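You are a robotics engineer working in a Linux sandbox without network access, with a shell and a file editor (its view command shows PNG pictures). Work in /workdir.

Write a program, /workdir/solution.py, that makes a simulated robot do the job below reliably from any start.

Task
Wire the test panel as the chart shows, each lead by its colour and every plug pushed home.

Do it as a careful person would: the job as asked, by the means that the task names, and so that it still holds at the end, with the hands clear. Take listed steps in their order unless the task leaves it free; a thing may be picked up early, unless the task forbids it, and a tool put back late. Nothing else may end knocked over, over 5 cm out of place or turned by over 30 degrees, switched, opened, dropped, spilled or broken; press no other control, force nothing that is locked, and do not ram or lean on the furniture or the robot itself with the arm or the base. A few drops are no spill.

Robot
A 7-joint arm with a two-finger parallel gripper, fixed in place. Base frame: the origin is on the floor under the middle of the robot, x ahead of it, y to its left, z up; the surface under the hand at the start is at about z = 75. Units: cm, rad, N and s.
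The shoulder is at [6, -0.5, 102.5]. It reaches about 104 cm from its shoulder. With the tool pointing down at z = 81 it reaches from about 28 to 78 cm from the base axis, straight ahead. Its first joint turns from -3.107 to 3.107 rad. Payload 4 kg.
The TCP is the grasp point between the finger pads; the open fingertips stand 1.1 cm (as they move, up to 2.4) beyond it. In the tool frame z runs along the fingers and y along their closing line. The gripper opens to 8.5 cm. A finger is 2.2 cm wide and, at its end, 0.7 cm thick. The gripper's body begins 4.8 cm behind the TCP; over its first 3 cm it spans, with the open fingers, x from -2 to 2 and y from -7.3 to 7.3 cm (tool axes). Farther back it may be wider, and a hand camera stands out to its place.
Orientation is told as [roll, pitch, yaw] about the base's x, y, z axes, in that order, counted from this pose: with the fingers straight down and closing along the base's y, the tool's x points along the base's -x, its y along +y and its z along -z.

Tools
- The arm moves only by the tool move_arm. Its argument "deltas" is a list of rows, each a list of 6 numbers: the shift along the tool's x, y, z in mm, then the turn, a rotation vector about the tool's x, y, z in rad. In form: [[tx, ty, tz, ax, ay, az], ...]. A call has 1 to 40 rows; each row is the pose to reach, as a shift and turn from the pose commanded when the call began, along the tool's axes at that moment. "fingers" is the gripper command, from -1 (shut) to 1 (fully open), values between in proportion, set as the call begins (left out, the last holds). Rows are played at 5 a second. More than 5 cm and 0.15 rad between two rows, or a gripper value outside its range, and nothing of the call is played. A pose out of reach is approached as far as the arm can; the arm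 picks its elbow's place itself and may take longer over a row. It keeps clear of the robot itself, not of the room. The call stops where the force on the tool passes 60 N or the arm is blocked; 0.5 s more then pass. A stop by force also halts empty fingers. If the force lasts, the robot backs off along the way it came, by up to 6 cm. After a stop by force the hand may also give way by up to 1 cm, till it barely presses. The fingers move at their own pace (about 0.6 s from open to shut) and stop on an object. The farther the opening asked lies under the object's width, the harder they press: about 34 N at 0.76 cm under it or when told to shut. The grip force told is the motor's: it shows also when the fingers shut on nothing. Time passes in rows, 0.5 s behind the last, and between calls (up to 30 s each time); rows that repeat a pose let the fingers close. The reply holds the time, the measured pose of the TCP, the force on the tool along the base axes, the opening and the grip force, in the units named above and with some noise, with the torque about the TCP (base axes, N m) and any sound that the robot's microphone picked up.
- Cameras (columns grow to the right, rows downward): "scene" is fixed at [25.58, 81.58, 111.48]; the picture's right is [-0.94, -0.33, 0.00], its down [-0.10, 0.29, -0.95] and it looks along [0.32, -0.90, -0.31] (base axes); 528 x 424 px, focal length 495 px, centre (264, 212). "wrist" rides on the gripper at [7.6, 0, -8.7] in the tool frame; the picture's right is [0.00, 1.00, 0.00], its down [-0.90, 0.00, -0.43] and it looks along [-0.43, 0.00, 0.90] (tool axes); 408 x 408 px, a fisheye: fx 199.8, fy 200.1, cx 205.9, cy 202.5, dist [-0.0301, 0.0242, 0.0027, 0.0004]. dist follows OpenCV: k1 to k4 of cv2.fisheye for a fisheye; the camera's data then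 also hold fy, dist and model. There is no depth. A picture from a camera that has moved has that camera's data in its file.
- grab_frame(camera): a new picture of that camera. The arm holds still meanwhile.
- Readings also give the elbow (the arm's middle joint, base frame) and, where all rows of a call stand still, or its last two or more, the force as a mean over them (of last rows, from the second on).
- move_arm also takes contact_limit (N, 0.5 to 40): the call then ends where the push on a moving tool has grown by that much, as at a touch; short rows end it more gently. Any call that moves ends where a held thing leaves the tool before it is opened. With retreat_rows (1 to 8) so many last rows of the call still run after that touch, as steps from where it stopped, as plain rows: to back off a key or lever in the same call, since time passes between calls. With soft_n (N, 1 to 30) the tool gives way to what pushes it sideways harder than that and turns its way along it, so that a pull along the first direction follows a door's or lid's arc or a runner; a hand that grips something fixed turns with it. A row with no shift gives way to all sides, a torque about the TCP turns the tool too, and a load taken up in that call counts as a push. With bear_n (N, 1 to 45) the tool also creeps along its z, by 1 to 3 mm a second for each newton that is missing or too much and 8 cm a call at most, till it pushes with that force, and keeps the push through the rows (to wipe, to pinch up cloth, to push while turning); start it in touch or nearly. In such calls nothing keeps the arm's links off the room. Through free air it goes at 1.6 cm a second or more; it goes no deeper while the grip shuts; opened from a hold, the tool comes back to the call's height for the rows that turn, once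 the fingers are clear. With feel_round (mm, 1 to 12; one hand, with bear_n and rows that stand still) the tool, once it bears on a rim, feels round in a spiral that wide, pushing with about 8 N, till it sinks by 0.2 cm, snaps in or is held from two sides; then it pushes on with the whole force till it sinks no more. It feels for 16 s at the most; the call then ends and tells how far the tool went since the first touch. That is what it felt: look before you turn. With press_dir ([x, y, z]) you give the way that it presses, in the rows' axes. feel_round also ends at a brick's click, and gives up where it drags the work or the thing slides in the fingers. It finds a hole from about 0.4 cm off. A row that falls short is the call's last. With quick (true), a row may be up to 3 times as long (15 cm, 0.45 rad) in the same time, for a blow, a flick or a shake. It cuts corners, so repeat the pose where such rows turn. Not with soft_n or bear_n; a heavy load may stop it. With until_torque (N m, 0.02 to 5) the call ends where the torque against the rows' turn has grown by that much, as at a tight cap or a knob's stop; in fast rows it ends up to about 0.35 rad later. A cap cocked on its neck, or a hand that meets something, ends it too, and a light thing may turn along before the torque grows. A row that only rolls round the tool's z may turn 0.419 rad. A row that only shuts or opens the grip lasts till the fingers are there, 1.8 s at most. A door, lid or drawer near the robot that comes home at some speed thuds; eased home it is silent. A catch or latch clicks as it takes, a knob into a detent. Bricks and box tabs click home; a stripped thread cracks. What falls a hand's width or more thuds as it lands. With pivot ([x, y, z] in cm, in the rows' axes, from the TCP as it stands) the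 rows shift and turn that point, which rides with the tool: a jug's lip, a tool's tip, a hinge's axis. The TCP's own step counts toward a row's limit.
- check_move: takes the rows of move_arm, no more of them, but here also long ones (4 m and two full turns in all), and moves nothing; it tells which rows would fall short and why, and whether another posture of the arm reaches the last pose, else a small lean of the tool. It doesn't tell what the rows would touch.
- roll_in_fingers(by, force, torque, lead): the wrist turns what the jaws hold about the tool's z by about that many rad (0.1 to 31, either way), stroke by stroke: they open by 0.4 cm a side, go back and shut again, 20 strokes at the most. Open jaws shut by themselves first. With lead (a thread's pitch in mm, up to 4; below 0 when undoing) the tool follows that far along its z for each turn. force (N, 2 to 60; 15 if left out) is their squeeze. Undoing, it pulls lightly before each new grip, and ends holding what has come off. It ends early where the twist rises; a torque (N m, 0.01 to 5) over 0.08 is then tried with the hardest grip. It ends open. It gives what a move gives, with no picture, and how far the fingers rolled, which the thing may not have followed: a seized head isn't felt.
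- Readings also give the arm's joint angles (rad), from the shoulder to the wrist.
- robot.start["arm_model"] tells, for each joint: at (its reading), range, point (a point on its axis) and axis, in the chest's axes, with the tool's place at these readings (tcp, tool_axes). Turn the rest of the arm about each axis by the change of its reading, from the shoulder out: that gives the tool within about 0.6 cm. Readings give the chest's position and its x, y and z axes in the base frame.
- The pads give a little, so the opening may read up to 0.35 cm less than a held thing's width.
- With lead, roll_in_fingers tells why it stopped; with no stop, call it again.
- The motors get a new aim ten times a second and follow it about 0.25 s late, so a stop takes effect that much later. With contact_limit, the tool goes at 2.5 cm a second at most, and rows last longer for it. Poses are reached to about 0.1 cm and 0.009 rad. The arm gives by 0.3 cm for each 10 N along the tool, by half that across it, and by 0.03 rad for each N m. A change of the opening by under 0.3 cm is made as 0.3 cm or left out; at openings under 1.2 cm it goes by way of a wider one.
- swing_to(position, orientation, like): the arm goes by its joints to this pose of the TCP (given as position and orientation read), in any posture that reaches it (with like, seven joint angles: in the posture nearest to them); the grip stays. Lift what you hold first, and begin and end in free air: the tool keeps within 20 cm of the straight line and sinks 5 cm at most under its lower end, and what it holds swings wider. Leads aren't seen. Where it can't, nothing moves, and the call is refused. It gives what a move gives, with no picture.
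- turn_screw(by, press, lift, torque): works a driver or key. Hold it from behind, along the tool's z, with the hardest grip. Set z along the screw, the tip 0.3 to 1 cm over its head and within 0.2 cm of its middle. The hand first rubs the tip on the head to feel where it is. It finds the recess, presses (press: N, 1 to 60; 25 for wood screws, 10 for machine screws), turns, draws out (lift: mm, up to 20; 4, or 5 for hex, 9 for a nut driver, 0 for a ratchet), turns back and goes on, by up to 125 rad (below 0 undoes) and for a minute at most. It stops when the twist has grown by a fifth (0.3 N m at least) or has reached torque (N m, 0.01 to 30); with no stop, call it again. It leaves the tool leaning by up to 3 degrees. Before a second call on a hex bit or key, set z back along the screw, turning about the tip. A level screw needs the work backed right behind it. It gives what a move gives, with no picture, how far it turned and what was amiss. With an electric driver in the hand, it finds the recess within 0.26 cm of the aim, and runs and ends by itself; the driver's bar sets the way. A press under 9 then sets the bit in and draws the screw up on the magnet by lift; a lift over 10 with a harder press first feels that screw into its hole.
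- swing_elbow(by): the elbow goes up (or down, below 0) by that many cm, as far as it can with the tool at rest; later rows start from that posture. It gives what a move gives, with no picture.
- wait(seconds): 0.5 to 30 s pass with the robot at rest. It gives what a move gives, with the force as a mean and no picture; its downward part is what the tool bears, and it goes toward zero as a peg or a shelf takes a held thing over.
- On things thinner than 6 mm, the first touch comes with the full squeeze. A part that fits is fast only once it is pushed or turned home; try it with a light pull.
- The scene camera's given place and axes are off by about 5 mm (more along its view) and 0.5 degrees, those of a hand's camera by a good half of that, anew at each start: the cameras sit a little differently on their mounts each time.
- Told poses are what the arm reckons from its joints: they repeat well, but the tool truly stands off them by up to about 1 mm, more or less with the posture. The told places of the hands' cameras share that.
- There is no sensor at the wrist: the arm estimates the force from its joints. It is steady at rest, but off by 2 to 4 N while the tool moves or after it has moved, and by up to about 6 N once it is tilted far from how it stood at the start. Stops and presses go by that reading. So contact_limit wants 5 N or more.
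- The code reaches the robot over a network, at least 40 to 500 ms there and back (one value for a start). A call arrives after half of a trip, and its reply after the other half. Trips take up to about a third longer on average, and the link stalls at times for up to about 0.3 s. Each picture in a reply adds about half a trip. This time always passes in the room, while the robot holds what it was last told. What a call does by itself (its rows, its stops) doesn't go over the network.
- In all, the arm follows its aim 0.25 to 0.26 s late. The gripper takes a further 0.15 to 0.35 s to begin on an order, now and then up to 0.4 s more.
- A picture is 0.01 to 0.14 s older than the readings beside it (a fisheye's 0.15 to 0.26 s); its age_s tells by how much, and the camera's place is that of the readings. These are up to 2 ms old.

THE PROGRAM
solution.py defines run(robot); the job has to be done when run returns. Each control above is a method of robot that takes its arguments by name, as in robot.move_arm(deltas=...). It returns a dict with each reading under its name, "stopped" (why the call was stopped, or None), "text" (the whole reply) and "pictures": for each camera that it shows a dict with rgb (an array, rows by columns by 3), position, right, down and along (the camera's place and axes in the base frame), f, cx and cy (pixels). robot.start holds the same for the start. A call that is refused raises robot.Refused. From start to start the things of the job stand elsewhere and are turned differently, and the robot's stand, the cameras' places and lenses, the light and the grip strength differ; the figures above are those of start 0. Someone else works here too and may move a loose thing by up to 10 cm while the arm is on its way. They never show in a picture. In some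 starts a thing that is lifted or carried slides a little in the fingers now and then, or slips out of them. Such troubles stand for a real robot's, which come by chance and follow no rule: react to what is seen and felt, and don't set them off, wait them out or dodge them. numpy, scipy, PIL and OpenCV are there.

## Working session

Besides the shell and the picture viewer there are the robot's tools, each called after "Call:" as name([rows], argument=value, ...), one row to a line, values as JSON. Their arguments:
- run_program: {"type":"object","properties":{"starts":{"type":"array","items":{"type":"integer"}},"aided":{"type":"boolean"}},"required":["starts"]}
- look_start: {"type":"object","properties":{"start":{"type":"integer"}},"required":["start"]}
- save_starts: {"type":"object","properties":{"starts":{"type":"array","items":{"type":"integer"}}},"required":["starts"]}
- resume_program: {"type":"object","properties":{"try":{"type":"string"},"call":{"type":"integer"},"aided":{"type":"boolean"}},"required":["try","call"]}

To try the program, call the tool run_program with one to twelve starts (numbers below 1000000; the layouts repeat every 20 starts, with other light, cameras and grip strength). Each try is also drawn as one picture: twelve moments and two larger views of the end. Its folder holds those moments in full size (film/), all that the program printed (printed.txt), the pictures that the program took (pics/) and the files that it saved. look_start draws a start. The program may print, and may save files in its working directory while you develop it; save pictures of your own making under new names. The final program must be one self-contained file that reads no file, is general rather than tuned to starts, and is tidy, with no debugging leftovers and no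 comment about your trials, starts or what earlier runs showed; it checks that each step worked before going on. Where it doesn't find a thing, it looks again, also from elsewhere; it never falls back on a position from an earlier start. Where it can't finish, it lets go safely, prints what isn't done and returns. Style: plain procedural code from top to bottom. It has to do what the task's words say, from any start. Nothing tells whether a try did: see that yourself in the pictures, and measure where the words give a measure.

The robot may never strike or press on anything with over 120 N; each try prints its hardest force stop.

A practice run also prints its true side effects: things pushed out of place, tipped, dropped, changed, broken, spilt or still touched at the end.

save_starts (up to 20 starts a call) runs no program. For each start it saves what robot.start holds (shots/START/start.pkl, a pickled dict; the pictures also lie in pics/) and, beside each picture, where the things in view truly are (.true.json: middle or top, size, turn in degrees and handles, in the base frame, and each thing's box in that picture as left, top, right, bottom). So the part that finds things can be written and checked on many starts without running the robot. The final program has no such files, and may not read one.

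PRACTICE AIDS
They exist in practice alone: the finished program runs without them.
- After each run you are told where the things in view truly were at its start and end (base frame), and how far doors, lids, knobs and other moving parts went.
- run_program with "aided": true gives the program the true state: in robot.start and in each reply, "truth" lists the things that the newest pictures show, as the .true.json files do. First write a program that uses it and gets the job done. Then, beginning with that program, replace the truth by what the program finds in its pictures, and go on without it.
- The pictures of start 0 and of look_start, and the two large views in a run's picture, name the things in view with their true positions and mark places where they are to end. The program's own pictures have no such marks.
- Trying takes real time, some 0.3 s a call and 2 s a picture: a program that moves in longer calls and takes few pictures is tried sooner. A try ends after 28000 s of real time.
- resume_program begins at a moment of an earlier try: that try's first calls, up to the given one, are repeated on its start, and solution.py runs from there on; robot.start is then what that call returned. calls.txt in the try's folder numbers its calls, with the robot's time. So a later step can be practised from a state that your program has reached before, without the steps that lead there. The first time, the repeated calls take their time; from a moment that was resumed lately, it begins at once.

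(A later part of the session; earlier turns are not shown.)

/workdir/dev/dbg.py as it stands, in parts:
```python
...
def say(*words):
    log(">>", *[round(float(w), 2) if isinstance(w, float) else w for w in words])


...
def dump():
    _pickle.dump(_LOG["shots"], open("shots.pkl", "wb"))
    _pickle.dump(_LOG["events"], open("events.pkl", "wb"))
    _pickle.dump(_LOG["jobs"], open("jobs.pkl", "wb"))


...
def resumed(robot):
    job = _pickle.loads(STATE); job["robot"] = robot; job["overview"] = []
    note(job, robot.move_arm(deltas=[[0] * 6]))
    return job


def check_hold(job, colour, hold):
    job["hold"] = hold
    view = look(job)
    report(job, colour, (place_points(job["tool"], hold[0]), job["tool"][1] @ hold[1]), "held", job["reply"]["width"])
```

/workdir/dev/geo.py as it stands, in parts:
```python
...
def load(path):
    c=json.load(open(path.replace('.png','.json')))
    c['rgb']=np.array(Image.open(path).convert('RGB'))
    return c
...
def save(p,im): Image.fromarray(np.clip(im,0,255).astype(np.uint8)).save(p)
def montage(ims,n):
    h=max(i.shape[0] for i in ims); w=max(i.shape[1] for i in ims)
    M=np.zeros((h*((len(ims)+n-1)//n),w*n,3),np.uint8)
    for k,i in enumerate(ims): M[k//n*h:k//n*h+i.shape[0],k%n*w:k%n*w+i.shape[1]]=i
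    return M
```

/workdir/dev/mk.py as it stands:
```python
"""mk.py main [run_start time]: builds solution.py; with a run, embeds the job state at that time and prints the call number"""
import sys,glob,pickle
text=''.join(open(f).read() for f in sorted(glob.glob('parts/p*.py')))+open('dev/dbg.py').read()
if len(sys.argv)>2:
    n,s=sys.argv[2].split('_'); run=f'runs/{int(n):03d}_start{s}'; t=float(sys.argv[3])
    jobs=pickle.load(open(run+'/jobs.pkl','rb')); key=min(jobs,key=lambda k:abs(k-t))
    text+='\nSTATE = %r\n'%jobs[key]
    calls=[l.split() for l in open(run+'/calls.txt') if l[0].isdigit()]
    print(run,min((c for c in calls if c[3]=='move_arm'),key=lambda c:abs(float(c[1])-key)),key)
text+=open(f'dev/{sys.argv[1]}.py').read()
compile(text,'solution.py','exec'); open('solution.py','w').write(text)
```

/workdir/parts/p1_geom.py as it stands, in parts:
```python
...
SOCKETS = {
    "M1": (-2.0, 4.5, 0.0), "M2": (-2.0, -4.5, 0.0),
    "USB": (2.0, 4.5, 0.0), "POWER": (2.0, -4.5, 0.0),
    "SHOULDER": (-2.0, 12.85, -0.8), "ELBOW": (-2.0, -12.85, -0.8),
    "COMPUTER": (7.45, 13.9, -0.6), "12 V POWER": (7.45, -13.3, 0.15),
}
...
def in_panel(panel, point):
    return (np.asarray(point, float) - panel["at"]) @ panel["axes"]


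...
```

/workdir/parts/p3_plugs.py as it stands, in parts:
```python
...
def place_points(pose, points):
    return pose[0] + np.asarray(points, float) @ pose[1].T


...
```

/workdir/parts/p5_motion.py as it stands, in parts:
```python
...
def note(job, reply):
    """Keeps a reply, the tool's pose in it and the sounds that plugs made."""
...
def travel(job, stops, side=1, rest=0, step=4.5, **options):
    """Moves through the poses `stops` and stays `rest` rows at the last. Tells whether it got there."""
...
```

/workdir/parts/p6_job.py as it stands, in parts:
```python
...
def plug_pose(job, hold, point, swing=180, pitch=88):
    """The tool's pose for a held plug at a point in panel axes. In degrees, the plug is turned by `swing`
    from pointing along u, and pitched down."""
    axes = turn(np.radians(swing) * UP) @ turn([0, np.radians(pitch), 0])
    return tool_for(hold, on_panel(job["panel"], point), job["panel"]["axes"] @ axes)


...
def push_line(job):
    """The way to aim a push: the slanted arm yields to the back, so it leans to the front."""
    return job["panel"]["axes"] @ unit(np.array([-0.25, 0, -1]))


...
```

```bash
cd /workdir && cat parts/p2_panel.py parts/p3_plugs.py
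```

```text
# ---------------------------------------------------------------- finding the panel

def rough_panel(view):
    """The panel's pose to a few cm, from the colours of its boxes; also how well they fit."""
    grid = plane_grid(np.array([0, 0, NOMINAL_TABLE + PANEL_HEIGHT - 0.3]), np.eye(3), (-120, 120), (-120, 120), 1)
    rgb = cv2.GaussianBlur(view["rgb"], (0, 0), 1.0)
    r, g, b = np.moveaxis(rgb, 2, 0) + 4
    level = np.percentile(g, 70)
    plain = ramp(b / r, 0.72, 0.88) * ramp(g / r, 1.45, 1.25)
    kinds = np.dstack([ramp(g / r, 1.2, 1.7) * ramp(b / g, 1.35, 1.15),
                       ramp(g / level, 0.65, 0.35) * ramp(b / r, 0.55, 0.75) * (rgb.sum(2) > 6),
                       plain * ramp(g / level, 0.3, 0.5),
                       ramp(b / r, 0.85, 0.72) * ramp(g / level, 0.3, 0.5)]).astype(np.float32)
    kinds = cv2.blur(sample(kinds, project(view, grid)), (3, 3))
    patches = [(0, (5, 8), (13, 20)), (1, (5, 8), (-20, -13)), (1, (-3, 4), (-5, 5)),
               (2, (-4.5, -1), (11.5, 16)), (2, (-4.5, -1), (-16, -11.5)), (3, (-20, -14), (-20, 20))]
    best = (0.0, None)
    for yaw in np.radians(np.arange(0, 360, 3)):
        axes, score = turn(yaw * UP), 1.0
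        for kind, u_range, v_range in patches:
            steps = [np.round(axes @ [u, v, 0]).astype(int) for u in np.linspace(*u_range, 3)
                     for v in np.linspace(*v_range, 4)]
            score = score * np.mean([kinds[30 + i:-30 + i, 30 + j:-30 + j, kind]
                                     for i, j, _ in steps], 0)
        if score.max() > best[0]:
            i, j = np.unravel_index(score.argmax(), score.shape)
            best = (score.max(), {"at": grid[30 + i, 30 + j] + 0.3 * UP, "axes": axes})
    return best[1], best[0] ** (1 / len(patches))


def socket_pattern(name, per_cm, blur):
    """How a socket looks from above: a pale plate with a dark hole, on its box."""
    fine = 5
    half_u, half_v = round(1.1 * per_cm) + 0.5, round(1.5 * per_cm) + 0.5
    u = (np.arange(round(2 * half_u * fine))[:, None] + 0.5) / fine / per_cm - half_u / per_cm
    v = (np.arange(round(2 * half_v * fine))[None, :] + 0.5) / fine / per_cm - half_v / per_cm
    hole = HOLES[name]
    inside = np.hypot(u, v) < hole[0] / 2 if len(hole) == 1 else (abs(u) < hole[0] / 2) & (abs(v) < hole[1] / 2)
    box = 0.7 if name in ("SHOULDER", "ELBOW") else 0.2
    image = np.where(inside, 0.0, np.where((abs(u) < 0.85) & (abs(v) < 1.2), 1.0, box)).astype(np.float32)
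    image = cv2.resize(image, None, fx=1 / fine, fy=1 / fine, interpolation=cv2.INTER_AREA)
    return cv2.GaussianBlur(image, (0, 0), blur * per_cm, borderType=cv2.BORDER_REPLICATE)


def socket_match(view, panel, name, reach, per_cm):
    """Likeness to the socket's pattern of each place within `reach` of where it should be."""
    place = on_panel(panel, SOCKETS[name])
    pattern = socket_pattern(name, per_cm, np.linalg.norm(place - view["at"]) / view["f"][0])
    half_u, half_v = (np.array(pattern.shape) // 2 + round(reach * per_cm)) / per_cm
    grid = plane_grid(place, panel["axes"], (-half_u, half_u), (-half_v, half_v), per_cm)
    return cv2.matchTemplate(sample(view["rgb"].mean(2), project(view, grid)), pattern, cv2.TM_CCOEFF_NORMED)


def lock_on_panel(view, panel):
    """Shifts and turns a rough pose until all sockets fit the picture; also how well they do."""
    best = (-1.0, None)
    for yaw in np.radians(np.arange(-14, 14.1, 1.0)):
        trial = {"at": panel["at"], "axes": turn(yaw * UP) @ panel["axes"]}
        score = np.mean([cv2.dilate(socket_match(view, trial, name, 8, 6), np.ones((3, 3))) for name in SOCKETS], 0)
        if score.max() > best[0]:
            shift = np.array(np.unravel_index(score.argmax(), score.shape)) / 6 - 8
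            best = (score.max(), {"at": on_panel(trial, [*shift, 0]), "axes": trial["axes"]})
    return best[1], best[0]


def sight_sockets(view, panel, reach):
    """Pixel places of the sockets that the picture shows plainly."""
    seen = {}
    for name, spot in SOCKETS.items():
        place = on_panel(panel, spot)
        ray = unit(place - view["at"])
        if ray @ view["axes"][:, 2] < np.cos(0.9) or ray[2] > -0.45:
            continue
        score = socket_match(view, panel, name, reach, 20)
        i, j = np.unravel_index(score.argmax(), score.shape)
        if score[i, j] < 0.75 or min(i, j) == 0 or max(i, j) == len(score) - 1:
            continue
        shift = [k + 0.5 * (a - c) / (a - 2 * b + c - 1e-9) - len(score) // 2
                 for k, (a, b, c) in ((i, score[i - 1:i + 2, j]), (j, score[i, j - 1:j + 2]))]
        seen[name] = project(view, place + panel["axes"][:, :2] @ shift / 20)
    return seen


def adjust(pictures, panel):
    """Fits the panel's pose and the hand camera's mount to the sockets in several pictures.

    Returns both, the number of sightings used and their median error in pixels.
    """
    def pose_of(x):
        return {"at": panel["at"] + x[:3], "axes": turn(x[3] * UP) @ panel["axes"]}

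    def errors(x):
        views = [make_view(picture, x[4:]) for picture in pictures]
        misses = [project(view, on_panel(pose_of(x), [SOCKETS[name] for name in seen])) - list(seen.values())
                  for view, seen in zip(views, sightings) if seen]
        return np.concatenate([*(m.ravel() for m in misses), 0.3 * x[4:7], 20 * x[7:], 0.1 * x[:4]])

    x = np.zeros(10)
    for reach in (1.3, 0.6, 0.4):
        sightings = [sight_sockets(make_view(picture, x[4:]), pose_of(x), reach) for picture in pictures]
        fit = least_squares(errors, x, loss="soft_l1", f_scale=0.4, x_scale=[1, 1, 1, 0.05] + [1] * 3 + [0.05] * 3)
        x = fit.x
    count = sum(map(len, sightings))
    return pose_of(x), x[4:], count, np.median(abs(fit.fun[:max(2 * count, 1)]))


# ---------------------------------------------------------------- finding the leads

def colour_gains(views, panel):
    """Gains that undo the hand camera's colour cast, from the bare table in front of the panel."""
    grid = plane_grid(on_panel(panel, [0, 0, -PANEL_HEIGHT]), panel["axes"], (-30, -9), (-30, 30), 1)
    wood = np.concatenate([sample(view["rgb"], project(view, grid)).reshape(-1, 3) for view in views])
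    wood = wood[(wood[:, 0] < 245) & (wood[:, 0] > 90) & (wood[:, 2] < 0.85 * wood[:, 0])]
    return WOOD / np.median(wood / wood[:, :1], 0)


def colour_map(view, colour, gains):
    """For each pixel, the share of it (0 to 1) that has that lead's colour, or that is "wood"."""
    if colour in view:
        return view[colour]
    rgb = cv2.GaussianBlur(view["rgb"], (0, 0), 0.6)
    r, g, b = np.moveaxis(rgb * gains.astype(np.float32), 2, 0) + 3
    r0, g0, b0 = np.moveaxis(cv2.medianBlur(rgb.astype(np.uint8), 41) * gains.astype(np.float32), 2, 0) + 3
    top = np.maximum(np.maximum(r, g), b) + 10
    if colour == "blue":
        share = ramp((b - r) / top, -0.1, 0.45) * ramp((b - g) / top, 0.0, 0.1)
        share *= ramp(cv2.dilate((b - np.maximum(r, g)) / top, np.ones((5, 5))), 0.17, 0.25)
    elif colour == "red":
        share = ramp(np.minimum(r - 2 * g + b, r - g) / top, 0.06, 0.45)
    elif colour == "yellow":
        ground = np.where(r0 > 240, np.clip((np.minimum(r0, g0) - b0) / r0, 0.0, 0.17), 0.17)
        share = ramp((np.minimum(r, g) - b) / top - ground, 0.04, np.where(r0 > 240, 0.22, 0.33))
        share *= ramp(g / r, 0.62, 0.72)
    elif colour == "white":
        ground = np.where(r0 > 240, np.clip(b0 / r0, 0.72, 0.95), 0.72)
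        share = ramp(b / r - ground, 0.03, 0.16) * ramp(b / r, 1.45, 1.3)
        share *= np.maximum(ramp(b / b0, 0.95, 1.25), ramp(rgb[..., 2], 235, 250)) * ramp(g, 60, 100)
    else:
        share = ramp(b / r, 0.45, 0.55) * np.maximum(ramp(b / r, 0.92, 0.84), r > 240) * ramp(g / r, 0.65, 0.75)
    view[colour] = share.astype(np.float32)
    return view[colour]


def spot_plugs(view, colour, gains, panel):
    """Plugs of that colour on the table in front of the panel, the likeliest first: (score, pose)."""
    per_cm, (length, half_width, half_thick, _) = 4, PLUGS[colour]["grip"]
    origin = on_panel(panel, [0, 0, 2 * half_thick - PANEL_HEIGHT])
    middle = in_panel(panel, view["at"])[1]
    grid = plane_grid(origin, panel["axes"], (-41, BLOCKS["board"][0]), (middle - 34, middle + 34), per_cm)
    pixels = project(view, grid)
    share = sample(colour_map(view, colour, gains), pixels) * (pixels[..., 1] < FINGER_ROW).astype(np.float32)
    u, v = np.mgrid[-20:21, -20:21] / per_cm

    def mean_in(along, across, low, high, inner, outer):
        patch = ((along > low) & (along < high) & (abs(across) >= inner) & (abs(across) < outer)).astype(np.float32)
        return cv2.filter2D(share, -1, patch / patch.sum(), borderType=cv2.BORDER_CONSTANT)

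    angles, scores = np.radians(np.arange(0, 360, 15)), []
    for angle in angles:
        frame = u * np.cos(angle) + v * np.sin(angle), v * np.cos(angle) - u * np.sin(angle)
        grip = np.minimum(mean_in(*frame, -length / 2, 0, 0, half_width), mean_in(*frame, 0, length / 2, 0, half_width))
        flanks = mean_in(*frame, -1.5, 1.5, half_width + 0.5, half_width + 1.1)
        cable = mean_in(*frame, -4.6, -2.6, 0, 0.8)
        beside = mean_in(*frame, -4.6, -2.6, 1.1, 1.7)
        ahead = mean_in(*frame, 2.8, 4.4, 0, 0.8)
        scores.append((grip - 1.5 * flanks) * (0.5 + 0.5 * np.clip((cable - beside - ahead) / 0.13, -0.8, 1)))
    best, which = np.max(scores, 0), np.argmax(scores, 0)
    best *= ramp(cv2.blur(sample(colour_map(view, "wood", gains), pixels), (29, 29)), -0.3, 0.6)
    found = []
    for i, j in np.argwhere((best == cv2.dilate(best, np.ones((13, 13)))) & (best > 0.2)):
        axes = panel["axes"] @ turn(angles[which[i, j]] * UP)
        found.append((float(best[i, j]), (grid[i, j] - half_thick * UP + axes[:, 0] * length / 2, axes)))
    return sorted(found, key=lambda item: -item[0])


def plug_model(colour):
    """A plug as convex parts, from its cable to its tip: (corner points, flat faces with their normals)."""
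    def block(low, high, wide, thick, edge):
        centre, half = np.array([(low + high) / 2, 0, 0]), np.array([(high - low) / 2, wide, thick])
        signs = np.array([(a, b, c) for a in (-1, 1) for b in (-1, 1) for c in (-1, 1)])
        ball = [*np.eye(3), *(1 - np.eye(3)) / np.sqrt(2)]
        points = centre + np.concatenate([signs * (half - edge + edge * b) for b in ball])
        faces = [(centre + signs[signs[:, k] == side] * (half - 0.3 * edge), side * np.eye(3)[k])
                 for k in range(3) for side in (-1, 1)]
        return points, faces

    def tube(x0, r0, x1, r1):
        ring = np.array([(0, np.cos(a), np.sin(a)) for a in np.arange(12) * np.pi / 6])
        return np.concatenate([ring * r0 + [x0, 0, 0], ring * r1 + [x1, 0, 0]]), []

    (length, wide, thick, edge), tip = PLUGS[colour]["grip"], PLUGS[colour]["tip"]
    back = -length - SLEEVE
    return [tube(back - 2.0, 0.18, back, 0.18), tube(back, 0.24, -length, 0.4), block(-length, 0, wide, thick, edge),
            tube(0, tip[1], tip[0], tip[1]) if PLUGS[colour]["round"] else block(0, *tip, 0.05)]


def outside(view, points, pixels):
    """How far, in pixels, each pixel lies outside the outline of a convex part (below 0 inside)."""
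    hull = cv2.convexHull(project(view, points).astype(np.float32))[:, 0].astype(float)
    edges = np.roll(hull, -1, 0) - hull
    size = np.hypot(*edges.T)
    normals = edges[:, ::-1] * [1, -1] / np.maximum(size, 1e-9)[:, None]
    return (normals @ pixels.T - (normals * hull).sum(1)[:, None] - 99.0 * (size < 1e-3)[:, None]).max(0)


def place_points(pose, points):
    return pose[0] + np.asarray(points, float) @ pose[1].T


def soft_step(gap, blur):
    return 1 / (1 + np.exp(np.clip(1.7 * gap / blur, -30, 30)))


def nudged(pose, change):
    """The plug's pose shifted along its own axes and turned about its middle."""
    axes = pose[1] @ turn(change[3:])
    return place_points(pose, change[:3] + [-1.3, 0, 0]) + 1.3 * axes[:, 0], axes


def pixels_near(view, parts, pose, margin, stride=1):
    box = project(view, place_points(pose, np.concatenate([points for points, _ in parts[1:]])))
    low = np.clip(box.min(0) - margin, 0, view["rgb"].shape[1::-1]).astype(int)
    high = np.clip(box.max(0) + margin + 1, 0, view["rgb"].shape[1::-1]).astype(int)
    pixels = np.mgrid[low[0]:high[0]:stride, low[1]:high[1]:stride].reshape(2, -1).T
    gaps = np.array([outside(view, place_points(pose, points), pixels) for points, _ in parts])
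    near = gaps[1:].min(0) < margin
    return pixels[near], gaps[:, near]


def descend(errors, x, rounds):
    """Damped Gauss-Newton steps on a vector of errors."""
    now, damping = errors(x), 0.02
    for _ in range(rounds):
        slopes = np.array([(errors(x + 0.01 * step) - now) / 0.01 for step in np.eye(len(x))])
        normal = slopes @ slopes.T
        for _ in range(4):
            step = -np.linalg.solve(normal + damping * np.diag(np.diag(normal) + 1e-9), slopes @ now)
            trial = errors(x + step)
            if trial @ trial < now @ now:
                break
            damping = 6 * damping + 0.05
        else:
            break
        gain, x, now, damping = 1 - (trial @ trial) / (now @ now), x + step, trial, damping / 5
        if gain < 2e-3:
            break
    return x, now @ now


def fit_outline(views, colour, gains, pose, slack, blurs=(4.0, 2.0)):
    """Moves a plug's model onto its colour in the pictures; `slack` is how far it may give along and
    about its axes. Returns the pose and how well the worst picture matches (1 at best)."""
    parts, slack, match = plug_model(colour), np.asarray(slack, float), 0.0

    def drawn(view, trial, pixels, blur):
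        return soft_step(np.min([outside(view, place_points(trial, p), pixels) for p, _ in parts[:3]], 0), blur)

    def errors(x):
        return np.concatenate([drawn(view, nudged(pose, x * slack), pixels, blur) - seen
                               for view, pixels, seen in patches] + [0.5 * x])

    for blur in blurs:
        patches = []
        for view in views:
            pixels, gaps = pixels_near(view, parts, pose, 3.5 * blur, 2)
            if colour == "white" and blur < 3:
                pixels = pixels[gaps[3] > 1.5]
            if len(pixels) < 30:
                return pose, 0.0
            share = cv2.GaussianBlur(colour_map(view, colour, gains), (0, 0), np.sqrt(blur ** 2 - 1))
            patches.append((view, pixels, share[pixels[:, 1], pixels[:, 0]]))
        pose = nudged(pose, slack * descend(errors, np.zeros(6), 8)[0])
        pairs = [(drawn(view, pose, pixels, blur), seen) for view, pixels, seen in patches]
        match = min(1 - ((a - b) ** 2).sum() / max((a ** 2).sum(), 1) for a, b in pairs)
    return pose, float(match)


def face_layers(view, parts, pose, pixels):
    """Each pixel's share in each flat face or round part of the plug."""
    eye = (view["at"] - pose[0]) @ pose[1]
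    layers, free = [], np.ones(len(pixels))
    for points, faces in sorted(parts, key=lambda part: max(part[0][:, 0].min() - eye[0], eye[0] - part[0][:, 0].max())):
        cover = free * soft_step(outside(view, place_points(pose, points), pixels), 0.9)
        free = free - cover
        gaps = [outside(view, place_points(pose, corners), pixels) for corners, normal in faces
                if (eye - corners[0]) @ normal > 0.2] or [np.zeros(len(pixels))]
        shares = np.exp((np.min(gaps, 0) - gaps) * 0.8)
        layers += list(cover * shares / shares.sum(0))
    return np.array(layers), free


def fit_faces(views, colour, pose, slack):
    """Refines a plug's pose by painting its faces, each in the colour that suits best, over the ground
    around it. Returns the pose and the remaining error."""
    parts, slack, cost = plug_model(colour), np.asarray(slack, float), 0.0

    def errors(x):
        trial, misses = nudged(pose, x * slack), [4.0 * x]
        for view, pixels, seen, ground, weight in patches:
            layers, free = face_layers(view, parts, trial, pixels)
            wanted, weighted = seen - free[:, None] * ground, layers * weight
            paint = np.linalg.solve(weighted @ layers.T + 1e-3 * np.eye(len(layers)), weighted @ wanted)
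            miss = np.sqrt(weight)[:, None] * (wanted - layers.T @ paint) / 8
            misses.append((miss / (1 + (miss ** 2).sum(1, keepdims=True) / 9) ** 0.25).ravel())
        return np.concatenate(misses)

    for _ in range(2):
        patches = []
        for view in views:
            pixels, gaps = pixels_near(view, parts, pose, 6)
            rim = np.zeros(view["rgb"].shape[:2], np.float32)
            rim[pixels[:, 1], pixels[:, 0]] = np.exp(-gaps.min(0).clip(0) / 1.5) * (gaps.min(0) > 2.2)
            ground = cv2.GaussianBlur(view["rgb"] * rim[..., None], (0, 0), 2.5)
            ground /= cv2.GaussianBlur(rim, (0, 0), 2.5)[..., None] + 1e-9
            keep = gaps[1:].min(0) < 3.5
            if keep.sum() < 60:
                return pose, np.inf
            at = pixels[keep, 1], pixels[keep, 0]
            weight = np.where(gaps[3, keep] < np.minimum(gaps[2, keep], 2.5), 0.25, 1.0)
            patches.append((view, pixels[keep], view["rgb"][at], ground[at], weight))
        x, cost = descend(errors, np.zeros(6), 6)
        pose, cost = nudged(pose, x * slack), cost / sum(patch[4].sum() for patch in patches)
    return pose, float(cost)
```

View /workdir/start0/pics/000_scene.png

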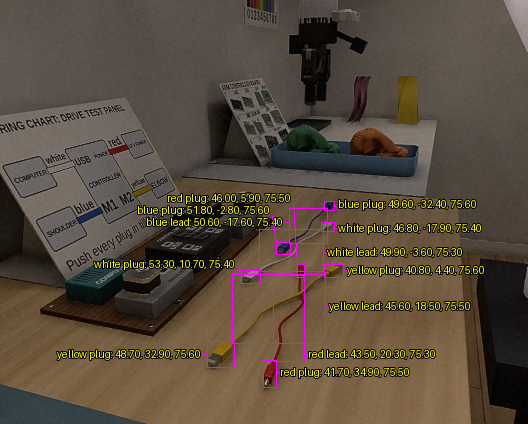

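```bash
cd /workdir && cat dev/pf.py dev/lib.py | head -120; ls runs | tail -30; ls runs/025_start9; grep -n "held\|push\|press" runs/025_start9/log.txt | cut -c1-220 | head -40
```

```text
"""pf.py RUN starts: failed first pushes with the true hold error, and crops"""
import sys,re,pickle; sys.path.insert(0,'dev')
from geo import *
ims=[]; ok=[]
for s in sys.argv[2:]:
    d=f'runs/{int(sys.argv[1]):03d}_start{s}'; t=open(d+'/log.txt').read(); sh=None
    for p in t.split('>> ===== ')[1:]:
        held=re.findall(r'\[shot (\d+)\]\n>>   held .*?err\(d,w,n\) \[(.*?)\] yaw (\S+) tilt (\S+) (\S+)',p); push=re.findall(r'>>   push (.*?) (\d) \[(.*?)\] \[(.*?)\] (\S+)',p)
        if not push or len(held)<2: continue
        e=np.array(held[1][1].split(),float)
        if len(push)==1 and ' in t' in p: ok.append([*e,float(held[1][2]),float(held[1][3])]); continue
        f=re.findall(r'faces .*?rpy \[(.*?)\] err\(d,w,n\) \[(.*?)\] yaw (\S+) tilt (\S+)',p)
        print(s,'#'+held[1][0],push[0][0],'IN2' if ' in t' in p else 'FAIL','grip e',held[0][1].split(),'pre e',e,held[1][2:],'end',push[0][2].split(),'fit',f[-1][1].split() if f else '',f[-1][2:] if f else '')
        sh=sh or pickle.load(open(d+'/shots.pkl','rb')); im=sh[int(held[1][0])]['rgb'][140:290,131:281].copy(); im=cv2.resize(im,None,fx=1.5,fy=1.5); cv2.putText(im,s+'#'+held[1][0],(2,14),0,.5,(255,255,0)); ims.append(im)
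ok=np.array(ok); print(len(ok),'ok: mean',ok.mean(0).round(2),'sd',ok.std(0).round(2),'max',abs(ok).max(0))
if ims: save('pics/a.png',montage(ims,7))
import glob,pickle,json,sys,time
from geo import save,montage
for f in sorted(glob.glob('/workdir/parts/p*.py')): exec(compile(open(f).read(),f,'exec'))
def start(i): return pickle.load(open(f'/workdir/shots/{i}/start.pkl','rb'))
def rundir(n): return glob.glob(f'/workdir/runs/{n:03d}_*')[0]
def say(*a): print(*a)
020_start12
020_start14
020_start15
020_start3
020_start6
020_start7
021_start0
022_start0
022_start1
022_start12
022_start14
022_start15
022_start4
022_start6
022_start7
023_start15
024_start15
025_start1
025_start12
025_start14
025_start15
025_start2
025_start4
025_start5
025_start6
025_start7
025_start9
026_start4
027_start4
028_start9
calls.txt
events.pkl
film
film.png
jobs.pkl
log.txt
pics
printed.txt
shots.pkl
solution.py
44:>>   held [-25.  -24.2   0.9] rpy [  -0.    0. -106.] err(d,w,n) [-0.03  0.02 -0.  ] yaw 0.4 tilt -0.1 1.61
53:>>   held [2.2 4.5 2.7] rpy  err(d,w,n) [-0.04  0.02  0.07] yaw 1.1 tilt -1.1 1.61
55:>>   push USB 4 [-0.5   0.    0.46] [12.  4.  8.] set() 17.9 [ 0.16 -0.02]
58:>>   press [-0.58  0.04 -0.16] [-0.  1.  6.] set()
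62:>>   held [2.2 4.5 2.6] rpy  err(d,w,n) [ 0.68 -0.03  0.11] yaw 0.4 tilt -10.9 1.61
63:   t115.2 [-1.09  4.54  2.58] [ 0.   -0.73 -0.  ] F [1.5, 0.8, 3.6] w 1.61 q [ 0.02  0.94 -0.75  1.85  1.96  0.85  1.08] el 127.71  stopped in row 3: it sank and bears again, or is held from two sides; the commanded p
64:>>   push USB 7 [-0.95  0.05 -0.14] [2. 1. 4.] set() 14.8 [0.19 0.01]
67:>>   press [-0.28  0.01 -0.2 ] [-0.  2.  4.] set()
110:>>   held [-21.5 -11.1   1.2] rpy [ 93.   2. -35.] err(d,w,n) [-0.17 -0.03 -0.01] yaw 16.3 tilt -1.4 0.91
146:>>   held [-26.3  13.4   1. ] rpy [ 0. -0. 92.] err(d,w,n) [-0.02 -0.04  0.01] yaw 0.0 tilt -0.0 1.61
154:>>   held [2.2 4.5 2.7] rpy  err(d,w,n) [-0.02 -0.06  0.02] yaw 0.2 tilt -4.0 1.61
155:   t259.8 [-0.    4.49  2.89] [ 0.  -0.7  0. ] F [1.0, 0.8, 2.6] w 1.61 q [-0.11  1.07 -1.01  1.79  1.95  1.02  1.28] el 123.09 snap stopped in row 3: it sank and bears again, or is held from two sides; the commanded
156:>>   push USB 4 [ 0.04 -0.02  0.05] [1. 1. 3.] {'snap'} 5.4 [ 0.1  -0.05]
192:>>   held [2.2 4.5 2.7] rpy  err(d,w,n) [-0.01 -0.03  0.09] yaw 0.5 tilt -3.9 1.61
193:   t320.6 [0.28 4.46 3.04] [ 0.02 -0.7  -0.  ] F [1.5, 0.0, 2.8] w 1.61 q [ 0.92  0.87  0.7   1.83  1.19 -0.17  1.32] el 129.51 snap stopped in row 3: it sank and bears again, or is held from two sides; the commanded
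194:>>   push USB 4 [ 0.08 -0.    0.03] [ 1. -0.  3.] {'snap'} 5.1 [0.14 0.02]
226:>>   held [2.2 4.5 2.7] rpy  err(d,w,n) [-0.01 -0.   -0.01] yaw 0.4 tilt -2.8 1.61
227:   t380.2 [0.21 4.48 2.98] [-0.   -0.71 -0.  ] F [0.9, 0.6, 3.8] w 1.61 q [0.67 0.78 0.28 1.82 2.02 0.16 0.62] el 132.2 snap stopped in row 3: it sank and bears again, or is held from two sides; the commanded pose is
228:>>   push USB 4 [ 0.04 -0.04 -0.01] [1. 1. 4.] {'snap'} 5.6 [ 0.13 -0.  ]
262:>>   held [2.2 4.5 2.7] rpy  err(d,w,n) [-0.11  0.01 -0.02] yaw 0.3 tilt -3.0 1.61
263:   t443.6 [0.22 4.49 3.08] [ 0.  -0.7 -0. ] F [0.8, 0.8, 2.6] w 1.61 q [0.75 0.79 0.41 1.83 2.41 0.08 0.2 ] el 131.82 snap stopped in row 3: it sank and bears again, or is held from two sides; the commanded pose is n
264:>>   push USB 4 [ 0.04 -0.01  0.08] [1. 1. 3.] {'snap'} 5.1 [ 0.15 -0.01]
300:>>   held [2.2 4.5 2.7] rpy  err(d,w,n) [-0.01 -0.02  0.12] yaw 0.5 tilt -3.2 1.61
301:   t506.0 [0.24 4.47 3.06] [ 0.01 -0.7  -0.  ] F [1.2, 1.2, 2.9] w 1.61 q [ 0.88  0.84  0.64  1.83  1.08 -0.12  1.46] el 130.1 snap stopped in row 3: it sank and bears again, or is held from two sides; the commanded 
302:>>   push USB 4 [ 0.04 -0.01  0.05] [1. 1. 3.] {'snap'} 5.0 [0.11 0.01]
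336:>>   held [2.2 4.4 2.6] rpy  err(d,w,n) [ 0.11 -0.05  0.15] yaw 0.1 tilt -2.2 1.61
337:   t565.9 [0.25 4.45 2.97] [ 0.01 -0.69 -0.  ] F [1.4, 1.1, 3.4] w 1.61 q [ 0.92  0.87  0.7   1.82  1.27 -0.16  1.24] el 129.4 snap stopped in row 3: it sank and bears again, or is held from two sides; the commanded 
338:>>   push USB 4 [ 0.03 -0.04 -0.05] [1. 1. 3.] {'snap'} 5.8 [ 0.18 -0.05]
372:>>   held [2.2 4.5 2.6] rpy  err(d,w,n) [ 0.02 -0.03  0.19] yaw 0.2 tilt -2.3 1.61
373:   t626.0 [0.17 4.48 3.05] [ 0.01 -0.71 -0.  ] F [1.5, 2.1, 2.6] w 1.61 q [0.74 0.79 0.39 1.83 2.4  0.1  0.22] el 131.89 snap stopped in row 3: it sank and bears again, or is held from two sides; the commanded pose i
374:>>   push USB 4 [ 0.   -0.01  0.06] [2. 2. 3.] {'snap'} 5.4 [0.15 0.02]
409:>>   held [2.2 4.5 2.6] rpy  err(d,w,n) [ 0.02 -0.06  0.11] yaw 0.1 tilt -1.7 1.61
410:   t689.9 [0.18 4.46 3.  ] [ 0.02 -0.7  -0.01] F [1.4, 1.7, 5.3] w 1.61 q [ 0.89  0.85  0.66  1.83  1.12 -0.14  1.4 ] el 129.9 snap stopped in row 3: it sank and bears again, or is held from two sides; the commanded 
411:>>   push USB 4 [-0.02 -0.01 -0.01] [1. 2. 5.] {'snap'} 5.1 [ 0.11 -0.04]
444:>>   held [2.2 4.4 2.7] rpy  err(d,w,n) [ 0.05 -0.06  0.1 ] yaw 0.2 tilt -1.9 1.61
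445:   t750.4 [0.14 4.49 2.97] [ 0.   -0.72 -0.  ] F [1.3, 2.5, 2.2] w 1.61 q [0.67 0.78 0.28 1.83 2.12 0.16 0.52] el 132.21 snap stopped in row 3: it sank and bears again, or is held from two sides; the commanded pose i
446:>>   push USB 4 [-0.01 -0.01 -0.01] [1. 2. 2.] {'snap'} 5.5 [ 0.13 -0.06]
486:>>   held [-12.1  35.4   1. ] rpy [-0. -0. 90.] err(d,w,n) [-0.03  0.05 -0.01] yaw -1.3 tilt -0.0 1.12
494:>>   held [ 2.2 -4.4  2.7] rpy  err(d,w,n) [-0.01 -0.06  0.08] yaw -0.0 tilt -1.9 1.08
495:   t827.5 [ 0.16 -4.53  2.84] [ 0.01 -0.71  0.  ] F [2.7, 1.5, 2.3] w 1.08 q [ 0.65  0.78  0.53  1.95  0.56 -0.25  2.17] el 132.11 snap stopped in row 3: it sank and bears again, or is held from two sides; the comman
```

```bash
cd /workdir && grep ">>" runs/028_start9/log.txt | cut -c1-200; sed -n 45,66p runs/025_start9/log.txt | cut -c1-330; cat runs/028_start9/calls.txt | head -5; cat dev/show.py
```

```text
>> 0.7 0 [0.65 0.   1.35] [0.69 0.   1.  ] [0. 1. 1.] set() True
>> 0.55 0 [0.59 0.   1.42] [0.58 0.05 1.01] [-1.  3.  2.] set() True
>> 0.4 0 [ 0.36 -0.06  1.38] [ 0.36 -0.05  1.  ] [-4. -0.  1.] set() True
>> 0.3 0 [0.23 0.03 1.37] [0.25 0.02 0.96] [-1.  0.  4.] set() True
>> 0.2 0 [ 0.24 -0.02  1.38] [0.23 0.03 0.91] [ 1. -1.  3.] set() True
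>> 0.1 0 [ 0.12 -0.04  1.35] [0.14 0.03 0.81] [-1. -1.  2.] set() True
>> 0 0 [ 0.01 -0.07  1.39] [0.06 0.03 0.93] [-0.  0.  2.] set() True
>> -0.1 0 [-0.07 -0.07  1.41] [-0.09  0.01  0.79] [1. 0. 2.] set() True
>> -0.2 0 [-0.23 -0.05  1.41] [-0.17 -0.04  0.78] [ 0. -2.  4.] set() True
>> -0.3 0 [-0.2  -0.05  1.37] [-0.25 -0.    0.74] [ 1. -0.  3.] set() True
>> -0.45 0 [-0.49  0.03  1.38] [-0.39  0.01  0.75] [0. 0. 4.] set() True
>> -0.6 0 [-0.62 -0.07  1.4 ] [-0.51  0.01  0.7 ] [-0. -1.  3.] set() True
>> 0.05 0.45 [0.15 0.45 1.3 ] [0.08 0.44 0.88] [ 1.  1. -1.] set() True
>> 0.05 0.3 [0.01 0.31 1.4 ] [-0.02  0.25  0.9 ] [-1. -1.  2.] set() True
>> 0.05 0.2 [-0.04  0.24  1.39] [0.02 0.19 0.91] [-0. -1.  3.] set() True
>> 0.05 -0.2 [ 0.   -0.27  1.35] [ 0.04 -0.21  0.88] [-2. -0.  1.] set() True
>> 0.05 -0.3 [ 0.12 -0.21  1.41] [ 0.07 -0.29  0.89] [ 2. -0.  2.] set() True
>> 0.05 -0.45 [ 0.04 -0.39  1.39] [ 0.03 -0.44  0.88] [-0. -3.  3.] set() True
>> [shot 0]
>>   held [2.1 4.1 2.7] rpy  err(d,w,n) [ 0.06 -0.01  0.22] yaw 0.1 tilt -7.9 1.61
   t59.3 [-20.97   8.53  21.64] [ 0.   -0.   -2.25] F [0.1, -1.1, 0.5] w 1.61 q [ 0.09  0.52 -0.78  1.43  0.38  1.34  0.  ] el 139.1  
   t65.0 [-26.11  16.57  24.9 ] [-0.    0.52 -0.22] F [-0.5, -1.9, 2.3] w 1.61 q [ 0.11  0.99 -1.34  0.98  0.44  1.84  1.75] el 125.99  
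>>   trail (22, 168, 0.3)
>> [scene 12] hang t65 [-21.2  13.6  -1.5] y52 t1; [-26.8  16.7  22.4] y75 t70;
   t71.3 [0.17 4.63 5.3 ] [ 0.   -0.66  0.01] F [1.4, 1.9, 2.2] w 1.61 q [-0.06  0.94 -0.89  1.75  1.77  0.87  1.36] el 127.81  
   t72.7 [0.15 4.47 4.46] [ 0.   -0.66  0.  ] F [2.0, 0.9, 3.6] w 1.61 q [-0.05  0.95 -0.87  1.76  1.79  0.87  1.33] el 127.38  
   t74.0 [0.19 4.48 4.18] [ 0.   -0.66  0.  ] F [0.4, 0.0, 2.6] w 1.61 q [-0.05  0.96 -0.87  1.76  1.8   0.87  1.32] el 127.22  
>> [shot 13]
>>   held [2.2 4.5 2.7] rpy  err(d,w,n) [-0.04  0.02  0.07] yaw 1.1 tilt -1.1 1.61
   t91.9 [-0.57  4.52  3.23] [-0.01 -0.7   0.01] F [11.5, 4.0, 7.9] w 1.61 q [-0.01  0.95 -0.82  1.81  1.89  0.87  1.2 ] el 127.4  
>>   push USB 4 [-0.5   0.    0.46] [12.  4.  8.] set() 17.9 [ 0.16 -0.02]
   t93.8 [-0.47  4.53  3.33] [-0.01 -0.66  0.  ] F [0.6, 1.1, 8.0] w 1.61 q [-0.02  0.94 -0.82  1.77  1.79  0.84  1.3 ] el 127.49  
   t97.5 [-0.64  4.56  2.62] [-0.   -0.69  0.  ] F [-0.5, 1.1, 6.3] w 1.61 q [-0.    0.95 -0.8   1.81  1.9   0.85  1.18] el 127.19  stopped in row 14: the force on the tool changed by as much as was asked; the commanded pose now lies on the row's line, as far along as the tool got
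>>   press [-0.58  0.04 -0.16] [-0.  1.  6.] set()
   t99.1 [0.18 4.53 4.45] [-0.   -0.66  0.01] F [1.0, 1.9, -0.1] w 1.61 q [-0.02  0.92 -0.81  1.75  1.76  0.82  1.33] el 128.31  
   t100.4 [0.23 4.51 4.07] [-0.   -0.66  0.01] F [1.4, 1.4, 2.7] w 1.61 q [-0.02  0.93 -0.81  1.76  1.77  0.82  1.32] el 128.1  
>> [shot 14]
>>   held [2.2 4.5 2.6] rpy  err(d,w,n) [ 0.68 -0.03  0.11] yaw 0.4 tilt -10.9 1.61
   t115.2 [-1.09  4.54  2.58] [ 0.   -0.73 -0.  ] F [1.5, 0.8, 3.6] w 1.61 q [ 0.02  0.94 -0.75  1.85  1.96  0.85  1.08] el 127.71  stopped in row 3: it sank and bears again, or is held from two sides; the commanded pose is now the measured one
>>   push USB 7 [-0.95  0.05 -0.14] [2. 1. 4.] set() 14.8 [0.19 0.01]
   t117.5 [-0.2   4.57  3.  ] [-0.   -0.66  0.  ] F [-9.5, 0.7, 6.0] w 1.61 q [ 0.01  0.92 -0.76  1.77  1.79  0.79  1.27] el 128.21  
   t120.9 [-0.33  4.52  2.59] [ 0.   -0.69 -0.  ] F [-0.4, 1.6, 4.4] w 1.61 q [ 0.02  0.93 -0.74  1.8   1.87  0.8   1.18] el 128.0  stopped in row 14: the force on the tool changed by as much as was asked; the commanded pose now lies on the row's line, as far along as the tool got
1 2.8 s move_arm
2 2.9 s grab_frame
3 5.9 s move_arm
4 6.1 s grab_frame
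5 9.8 s move_arm
import sys,glob,pickle; sys.path.insert(0,'dev')
from geo import *
a=sys.argv[1].split('_')
run=glob.glob(f'runs/{int(a[0]):03d}_'+('start'+a[1] if len(a)>1 else '*'))[0]
sh=pickle.load(open(run+'/shots.pkl','rb'))
idx=eval(sys.argv[2]) if len(sys.argv)>2 else range(len(sh))
ims=[]
for i in idx:
    im=sh[i]['rgb']
    if im.shape[1]>408: im=(255*(im[8:416,60:468]/255)**0.7).astype(np.uint8)
    im=im.copy(); cv2.putText(im,str(i),(2,14),0,.5,(255,255,0)); ims.append(im)
save('pics/a.png',montage(ims,int(sys.argv[3]) if len(sys.argv)>3 else 4))
```

```bash
cd /workdir && cat > dev/crop.py <<'EOF'
"""crop.py run_start:shot,... [x0 y0 size zoom cols]"""
import sys,glob,pickle; sys.path.insert(0,'dev')
from geo import *
x0,y0,n,z,cols=[int(a) for a in sys.argv[2:7]] if len(sys.argv)>2 else (156,170,100,4,4)
ims=[]; cache={}
for it in sys.argv[1].split(','):
    r,k=it.split(':'); a=r.split('_'); run=f'runs/{int(a[0]):03d}_start{a[1]}'
    if run not in cache: cache[run]=pickle.load(open(run+'/shots.pkl','rb'))
    im=cache[run][int(k)]['rgb'][y0:y0+n,x0:x0+n]; im=cv2.resize(im,None,fx=z,fy=z,interpolation=cv2.INTER_CUBIC); cv2.putText(im,it,(2,14),0,.5,(255,255,0)); ims.append(im)
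save('pics/a.png',montage(ims,cols))
EOF
grep -n -B1 "held" runs/025_start9/log.txt | grep shot | head -8; python3 dev/crop.py 25_9:11,25_9:13,25_9:14,25_9:29,25_9:31 146 160 120 3 3; for r in runs/01[5-9]_* runs/02[0-5]_*; do echo -n "$r: "; grep -a ">>   push \(USB\|COMP\)" $r/log.txt | awk '{s=($0 ~ /snap/)?"+":"-"; printf "%s%s%s ", substr($3,1,1), $4, s}'; echo; done
```

```text
43->> [shot 11]
52->> [shot 13]
61->> [shot 14]
109->> [shot 23]
145->> [shot 30]
153->> [shot 32]
191->> [shot 37]
225->> [shot 42]
runs/015_start0: 
runs/016_start0: U0.0+ C0.0+ 
runs/016_start10: U0.0+ C0.0+ 
runs/016_start13: U0.0+ C0.0- 
runs/016_start6: U0.0+ 
runs/017_start0: 
runs/017_start10: 
runs/017_start12: U0.0+ U0.0+ U0.0+ U0.0- U0.25- U-0.25- 
runs/017_start13: 
runs/017_start3: U0.0+ U0.0+ U0.0+ U0.0+ 
runs/017_start6: U0.0+ U0.0+ U0.0- U0.0+ 
runs/018_start12: 
runs/019_start12: 
runs/020_start0: U4- U7- 
runs/020_start1: U4- C4+ 
runs/020_start12: U4+ C4+ 
runs/020_start14: U4- U7- 
runs/020_start15: U4- 
runs/020_start3: U4+ C4- C4+ 
runs/020_start6: U4+ C4- C7- C4+ 
runs/020_start7: U4+ C4+ 
runs/021_start0: 
runs/022_start0: U4- C4- 
runs/022_start1: U4- U7- U4- U4- U4- 
runs/022_start12: U4- C4- C7- C4- 
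runs/022_start14: U4- U7- U4- U4- U4- 
runs/022_start15: U4- U7- U4- U7- U4- U7- U4- C4- C7- 
runs/022_start4: U4- U7- U4- U4+ U4- 
runs/022_start6: U4- U7- U4- U4- C4- C7- U4- 
runs/022_start7: U4- C4- 
runs/023_start15: 
runs/024_start15: 
runs/025_start1: U4- U7- U4+ U4+ U4+ C4- C7- C4+ 
runs/025_start12: U4+ C4+ 
runs/025_start14: U4+ C4- 
runs/025_start15: U4+ C4- C7- C4+ 
runs/025_start2: U4- C4+ 
runs/025_start4: U4+ C4+ 
runs/025_start5: U4+ C4+ 
runs/025_start6: U4+ C4- C7- C4- C7- C4+ 
runs/025_start7: U4+ C4+ 
runs/025_start9: U4- U7- U4+ U4+ U4+ U4+ U4+ U4+ U4+ U4+ U4+ grep: runs/021_start0/log.txt: No such file or directory
```

```bash
cd /workdir && for r in runs/02[025]_*; do echo "$r: "; grep -a ">>   \(push\|press\)" $r/log.txt | awk '{s=($0 ~ /snap/)?"+":"-"; if ($2=="press") printf "p%s ", s; else printf "%s%s ", $3, s}'; echo; done | cut -c1-300
```

```text
runs/020_start0: 
USB- USB- 
runs/020_start1: 
USB- p+ COMPUTER+ p+ POWER+ p+ 12+ p+ M1+ p+ 
runs/020_start12: 
USB+ p+ COMPUTER+ p+ POWER+ p+ 12+ p+ M1+ p+ SHOULDER- p+ ELBOW- ELBOW- 
runs/020_start14: 
USB- p- USB- p- 
runs/020_start15: 
USB- POWER- p- POWER- p- POWER+ p+ 12+ p+ M1+ p+ SHOULDER- p- M1+ p+ SHOULDER+ p+ ELBOW+ p+ M2+ p+ 
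runs/020_start3: 
USB+ p+ COMPUTER- p- COMPUTER+ p+ POWER+ p+ 12+ p+ M1+ p+ SHOULDER+ p+ ELBOW+ p+ M2+ p+ 
runs/020_start6: 
USB+ p+ COMPUTER- p- COMPUTER- p- COMPUTER+ p+ POWER+ p+ POWER+ p+ 12+ p+ M1+ p+ SHOULDER+ p+ ELBOW+ p+ ELBOW+ p+ ELBOW+ p+ 
runs/020_start7: 
USB+ p+ COMPUTER+ p+ POWER+ p+ 12+ p+ M1+ p+ SHOULDER+ p+ ELBOW+ p+ ELBOW+ p+ M2+ p+ 
runs/022_start0: 
USB- p+ COMPUTER- p+ POWER- p+ 12- p+ M1- p+ SHOULDER- p- p- SHOULDER- p- p+ ELBOW- p+ ELBOW- p+ M2- p+ 
runs/022_start1: 
USB- p- p- USB- p- p- USB- p+ USB- p+ USB- p+ POWER- p- p- POWER- p- p- POWER- p+ 12- p- p- 12- p- p- M1- p+ SHOULDER- SHOULDER- p+ ELBOW- p+ ELBOW- p+ 
runs/022_start12: 
USB- p+ COMPUTER- p- COMPUTER- COMPUTER- p+ POWER- p+ 12- p+ M1- p- p- M1- p+ SHOULDER- p+ ELBOW- p- p+ ELBOW- p- p+ M2- p+ 
runs/022_start14: 
USB- p- p- USB- p- p- USB- p- p+ USB- p- p+ USB- p+ POWER- p+ 12- p- p- 12- p+ M1- p+ SHOULDER- p+ ELBOW- p+ 
runs/022_start15: 
USB- p- p- USB- p- p- USB- p- p- USB- p- p- USB- USB- p- USB- p+ COMPUTER- p- p- COMPUTER- p- p- POWER- p- p- POWER- p- p- M1- p+ M1- p+ ELBOW- p+ M2- p+ 
runs/022_start4: 
USB- p- p- USB- p- p- USB- p+ USB+ USB- p+ POWER- p+ 12- p+ M1- p+ SHOULDER- p+ ELBOW- ELBOW- p+ M2- p+ 
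runs/022_start6: 
USB- p- p- USB- p- p- USB- p+ USB- p+ COMPUTER- p- p- COMPUTER- p- p- USB- p+ POWER- p+ 12- p+ M1- p- p- M1- p- p- M1- p- p- M1- p- p- M1- p- p- M1- p+ M1- p+ ELBOW- p+ M2- p- p- M2- p- p- 
runs/022_start7: 
USB- p+ COMPUTER- p+ POWER- p+ 12+ M1- p+ SHOULDER- SHOULDER- SHOULDER- p+ ELBOW- p+ M2- p+ 
runs/025_start1: 
USB- p- USB- p- USB+ USB+ USB+ COMPUTER- p- COMPUTER- p- COMPUTER+ POWER+ 12+ M1+ M1+ SHOULDER+ ELBOW+ M2+ 
runs/025_start12: 
USB+ COMPUTER+ POWER+ 12+ M1+ M1+ SHOULDER+ ELBOW- ELBOW- ELBOW+ ELBOW+ ELBOW+ ELBOW+ ELBOW+ ELBOW+ ELBOW+ ELBOW+ ELBOW+ ELBOW+ 
runs/025_start14: 
USB+ COMPUTER- p+ POWER+ 12+ M1+ SHOULDER+ ELBOW+ ELBOW+ ELBOW- ELBOW+ ELBOW- ELBOW+ M2+ 
runs/025_start15: 
USB+ COMPUTER- p- COMPUTER- p- COMPUTER+ POWER- p+ POWER+ POWER+ POWER+ 12- p- 12- p- POWER+ POWER+ POWER+ M1+ SHOULDER+ ELBOW+ M2+ 
runs/025_start2: 
USB- p+ COMPUTER+ POWER+ 12+ M1+ M1+ SHOULDER+ ELBOW+ ELBOW+ ELBOW- ELBOW+ M2+ 
runs/025_start4: 
USB+ COMPUTER+ POWER+ 12+ M1+ SHOULDER+ ELBOW+ ELBOW+ ELBOW+ ELBOW+ ELBOW- ELBOW+ M2+ 
runs/025_start5: 
USB+ COMPUTER+ POWER+ 12+ M1+ M1+ SHOULDER+ ELBOW+ ELBOW+ M2+ 
runs/025_start6: 
USB+ COMPUTER- p- COMPUTER- p- COMPUTER- p- COMPUTER- COMPUTER+ POWER+ 12+ M1- p+ SHOULDER- SHOULDER- p- SHOULDER+ ELBOW+ ELBOW+ ELBOW+ ELBOW+ ELBOW- ELBOW+ ELBOW+ ELBOW+ ELBOW+ ELBOW+ ELBOW+ 
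runs/025_start7: 
USB+ COMPUTER+ POWER+ 12+ M1+ SHOULDER+ ELBOW- ELBOW- ELBOW+ ELBOW+ ELBOW+ ELBOW+ ELBOW+ ELBOW+ ELBOW+ ELBOW+ ELBOW+ ELBOW+ 
runs/025_start9: 
USB- p- USB- p- USB+ USB+ USB+ USB+ USB+ USB+ USB+ USB+ USB+ POWER+ 12+ M1- M1- p- M1+ SHOULDER+ ELBOW+ ELBOW+ M2+ 
```

View /workdir/pics/a.png

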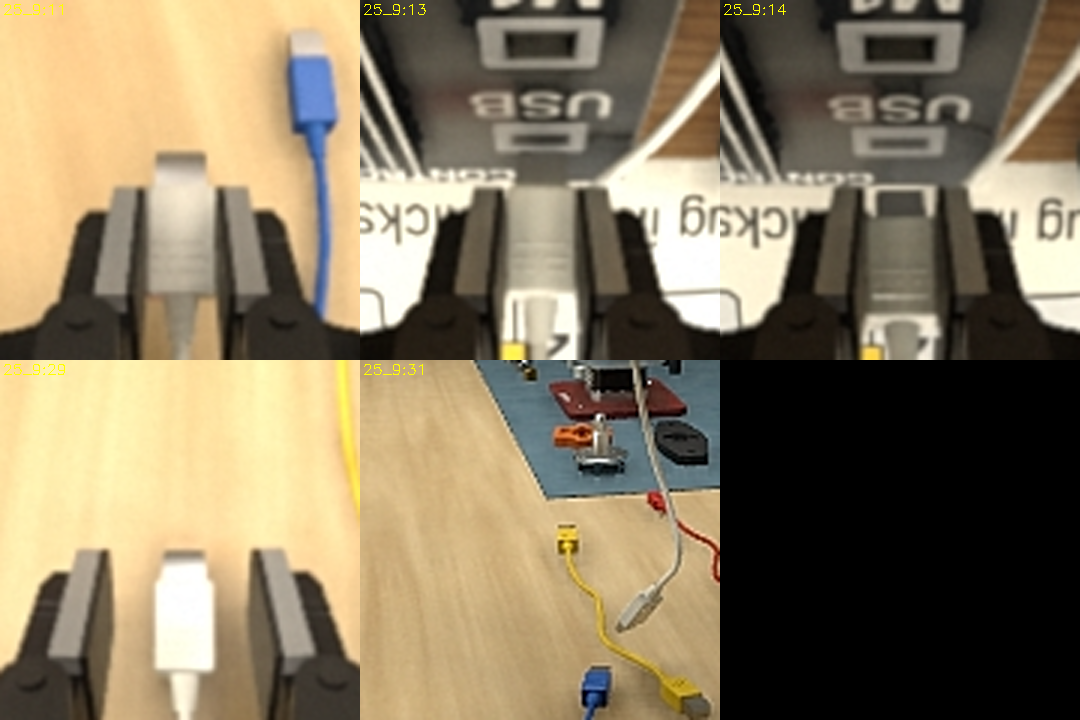

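```bash
cd /workdir && cat > dev/m_a.py <<'EOF'


def run(robot):
    job = resumed(robot)
    hold = job["hold"]; socket = "USB"; place, tip = np.array(SOCKETS[socket]), 0.9

    def offset():
        return in_panel(job["panel"], place_points(job["tool"], hold[0])) - place
    travel(job, [plug_pose(job, hold, place + [0.1, 0, tip + 0.45])], rest=2, step=0.5)
    f0 = np.array(job["reply"]["contact_force"])
    for k in range(16):
        note(job, robot.move_arm(deltas=[[*(1.5 * push_line(job) @ job["tool"][1]), 0, 0, 0]] * 3))
        say(k, offset(), np.round((job["reply"]["contact_force"] - f0) @ job["panel"]["axes"], 1), np.round(job["reply"]["moment"] @ job["panel"]["axes"], 2), job["heard"])
        if k % 3 == 2:
            check_hold(job, "white", hold)
        if "snap" in job["heard"]:
            break
    check_hold(job, "white", hold)
    dump()
EOF
python3 dev/mk.py m_a 25_9 74.0; grep -n "74.0\|74.1\|74.2" runs/025_start9/calls.txt; python3 - <<'EOF'
import pickle
j=pickle.load(open('/workdir/runs/025_start9/jobs.pkl','rb')); print([k for k in j if 70<k<95])
EOF
```

```text
runs/025_start9 ['37', '74.0', 's', 'move_arm'] 74.0
37:37 74.0 s move_arm
38:38 74.1 s grab_frame
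74:74 184.5 s move_arm
437:437 1074.1 s move_arm
474:474 1150.1 s grab_frame
574:574 1371.7 s move_arm
576:576 1374.2 s move_arm
[71.3, 72.7, 74.0, 91.9, 93.8]
```

Call:
resume_program(try="runs/025_start9", call=37, aided=true)

```text
start 9: the program ran to its end; ended at 97 s after 23 calls; force stops 0; side effects: white drive lead b is still touched; picture: runs/029_start9/film.png
truly, at the start (base frame, cm): blue lead middle [39.3, 1.8, 75.4]; blue plug middle [43.3, 16.1, 75.6], turned -15.0 degrees; blue plug middle [35.5, -12.5, 75.6], turned -15.0 degrees; yellow lead middle [47.6, 27.7, 75.4]; yellow plug middle [46.0, 42.4, 75.6], turned 6.0 degrees; yellow plug middle [49.3, 13.0, 75.6], turned 9.0 degrees; white lead middle [45.7, 6.5, 75.3]; white plug middle [49.9, 20.5, 75.4], turned -16.0 degrees; white plug middle [41.7, -7.6, 75.4], turned -16.0 degrees; red lead middle [55.6, 37.5, 75.3]; red plug middle [54.7, 52.2, 75.5], turned 3.0 degrees; red plug middle [56.4, 22.9, 75.5], turned 3.0 degrees
truly, at the end (base frame, cm): blue lead middle [39.3, 1.8, 75.4]; blue plug middle [43.3, 16.1, 75.6], turned -15.0 degrees; blue plug middle [35.5, -12.5, 75.6], turned -15.0 degrees; yellow lead middle [46.0, 28.5, 75.4]; yellow plug middle [46.0, 43.4, 75.6], turned -8.0 degrees; yellow plug middle [47.6, 13.8, 75.6], turned 7.0 degrees; white lead middle [66.2, 23.8, 80.0]; white plug middle [54.5, 27.1, 75.7], turned -107.0 degrees; white plug middle [68.5, 21.3, 80.8], turned -90.0 degrees; red lead middle [55.7, 37.5, 75.3]; red plug middle [56.5, 22.8, 75.6], turned 0.0 degrees; wiring chart middle [88.4, 25.8, 88.3], turned -91.0 degrees; hub cap middle [68.3, 61.3, 75.8], turned 90.0 degrees
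```

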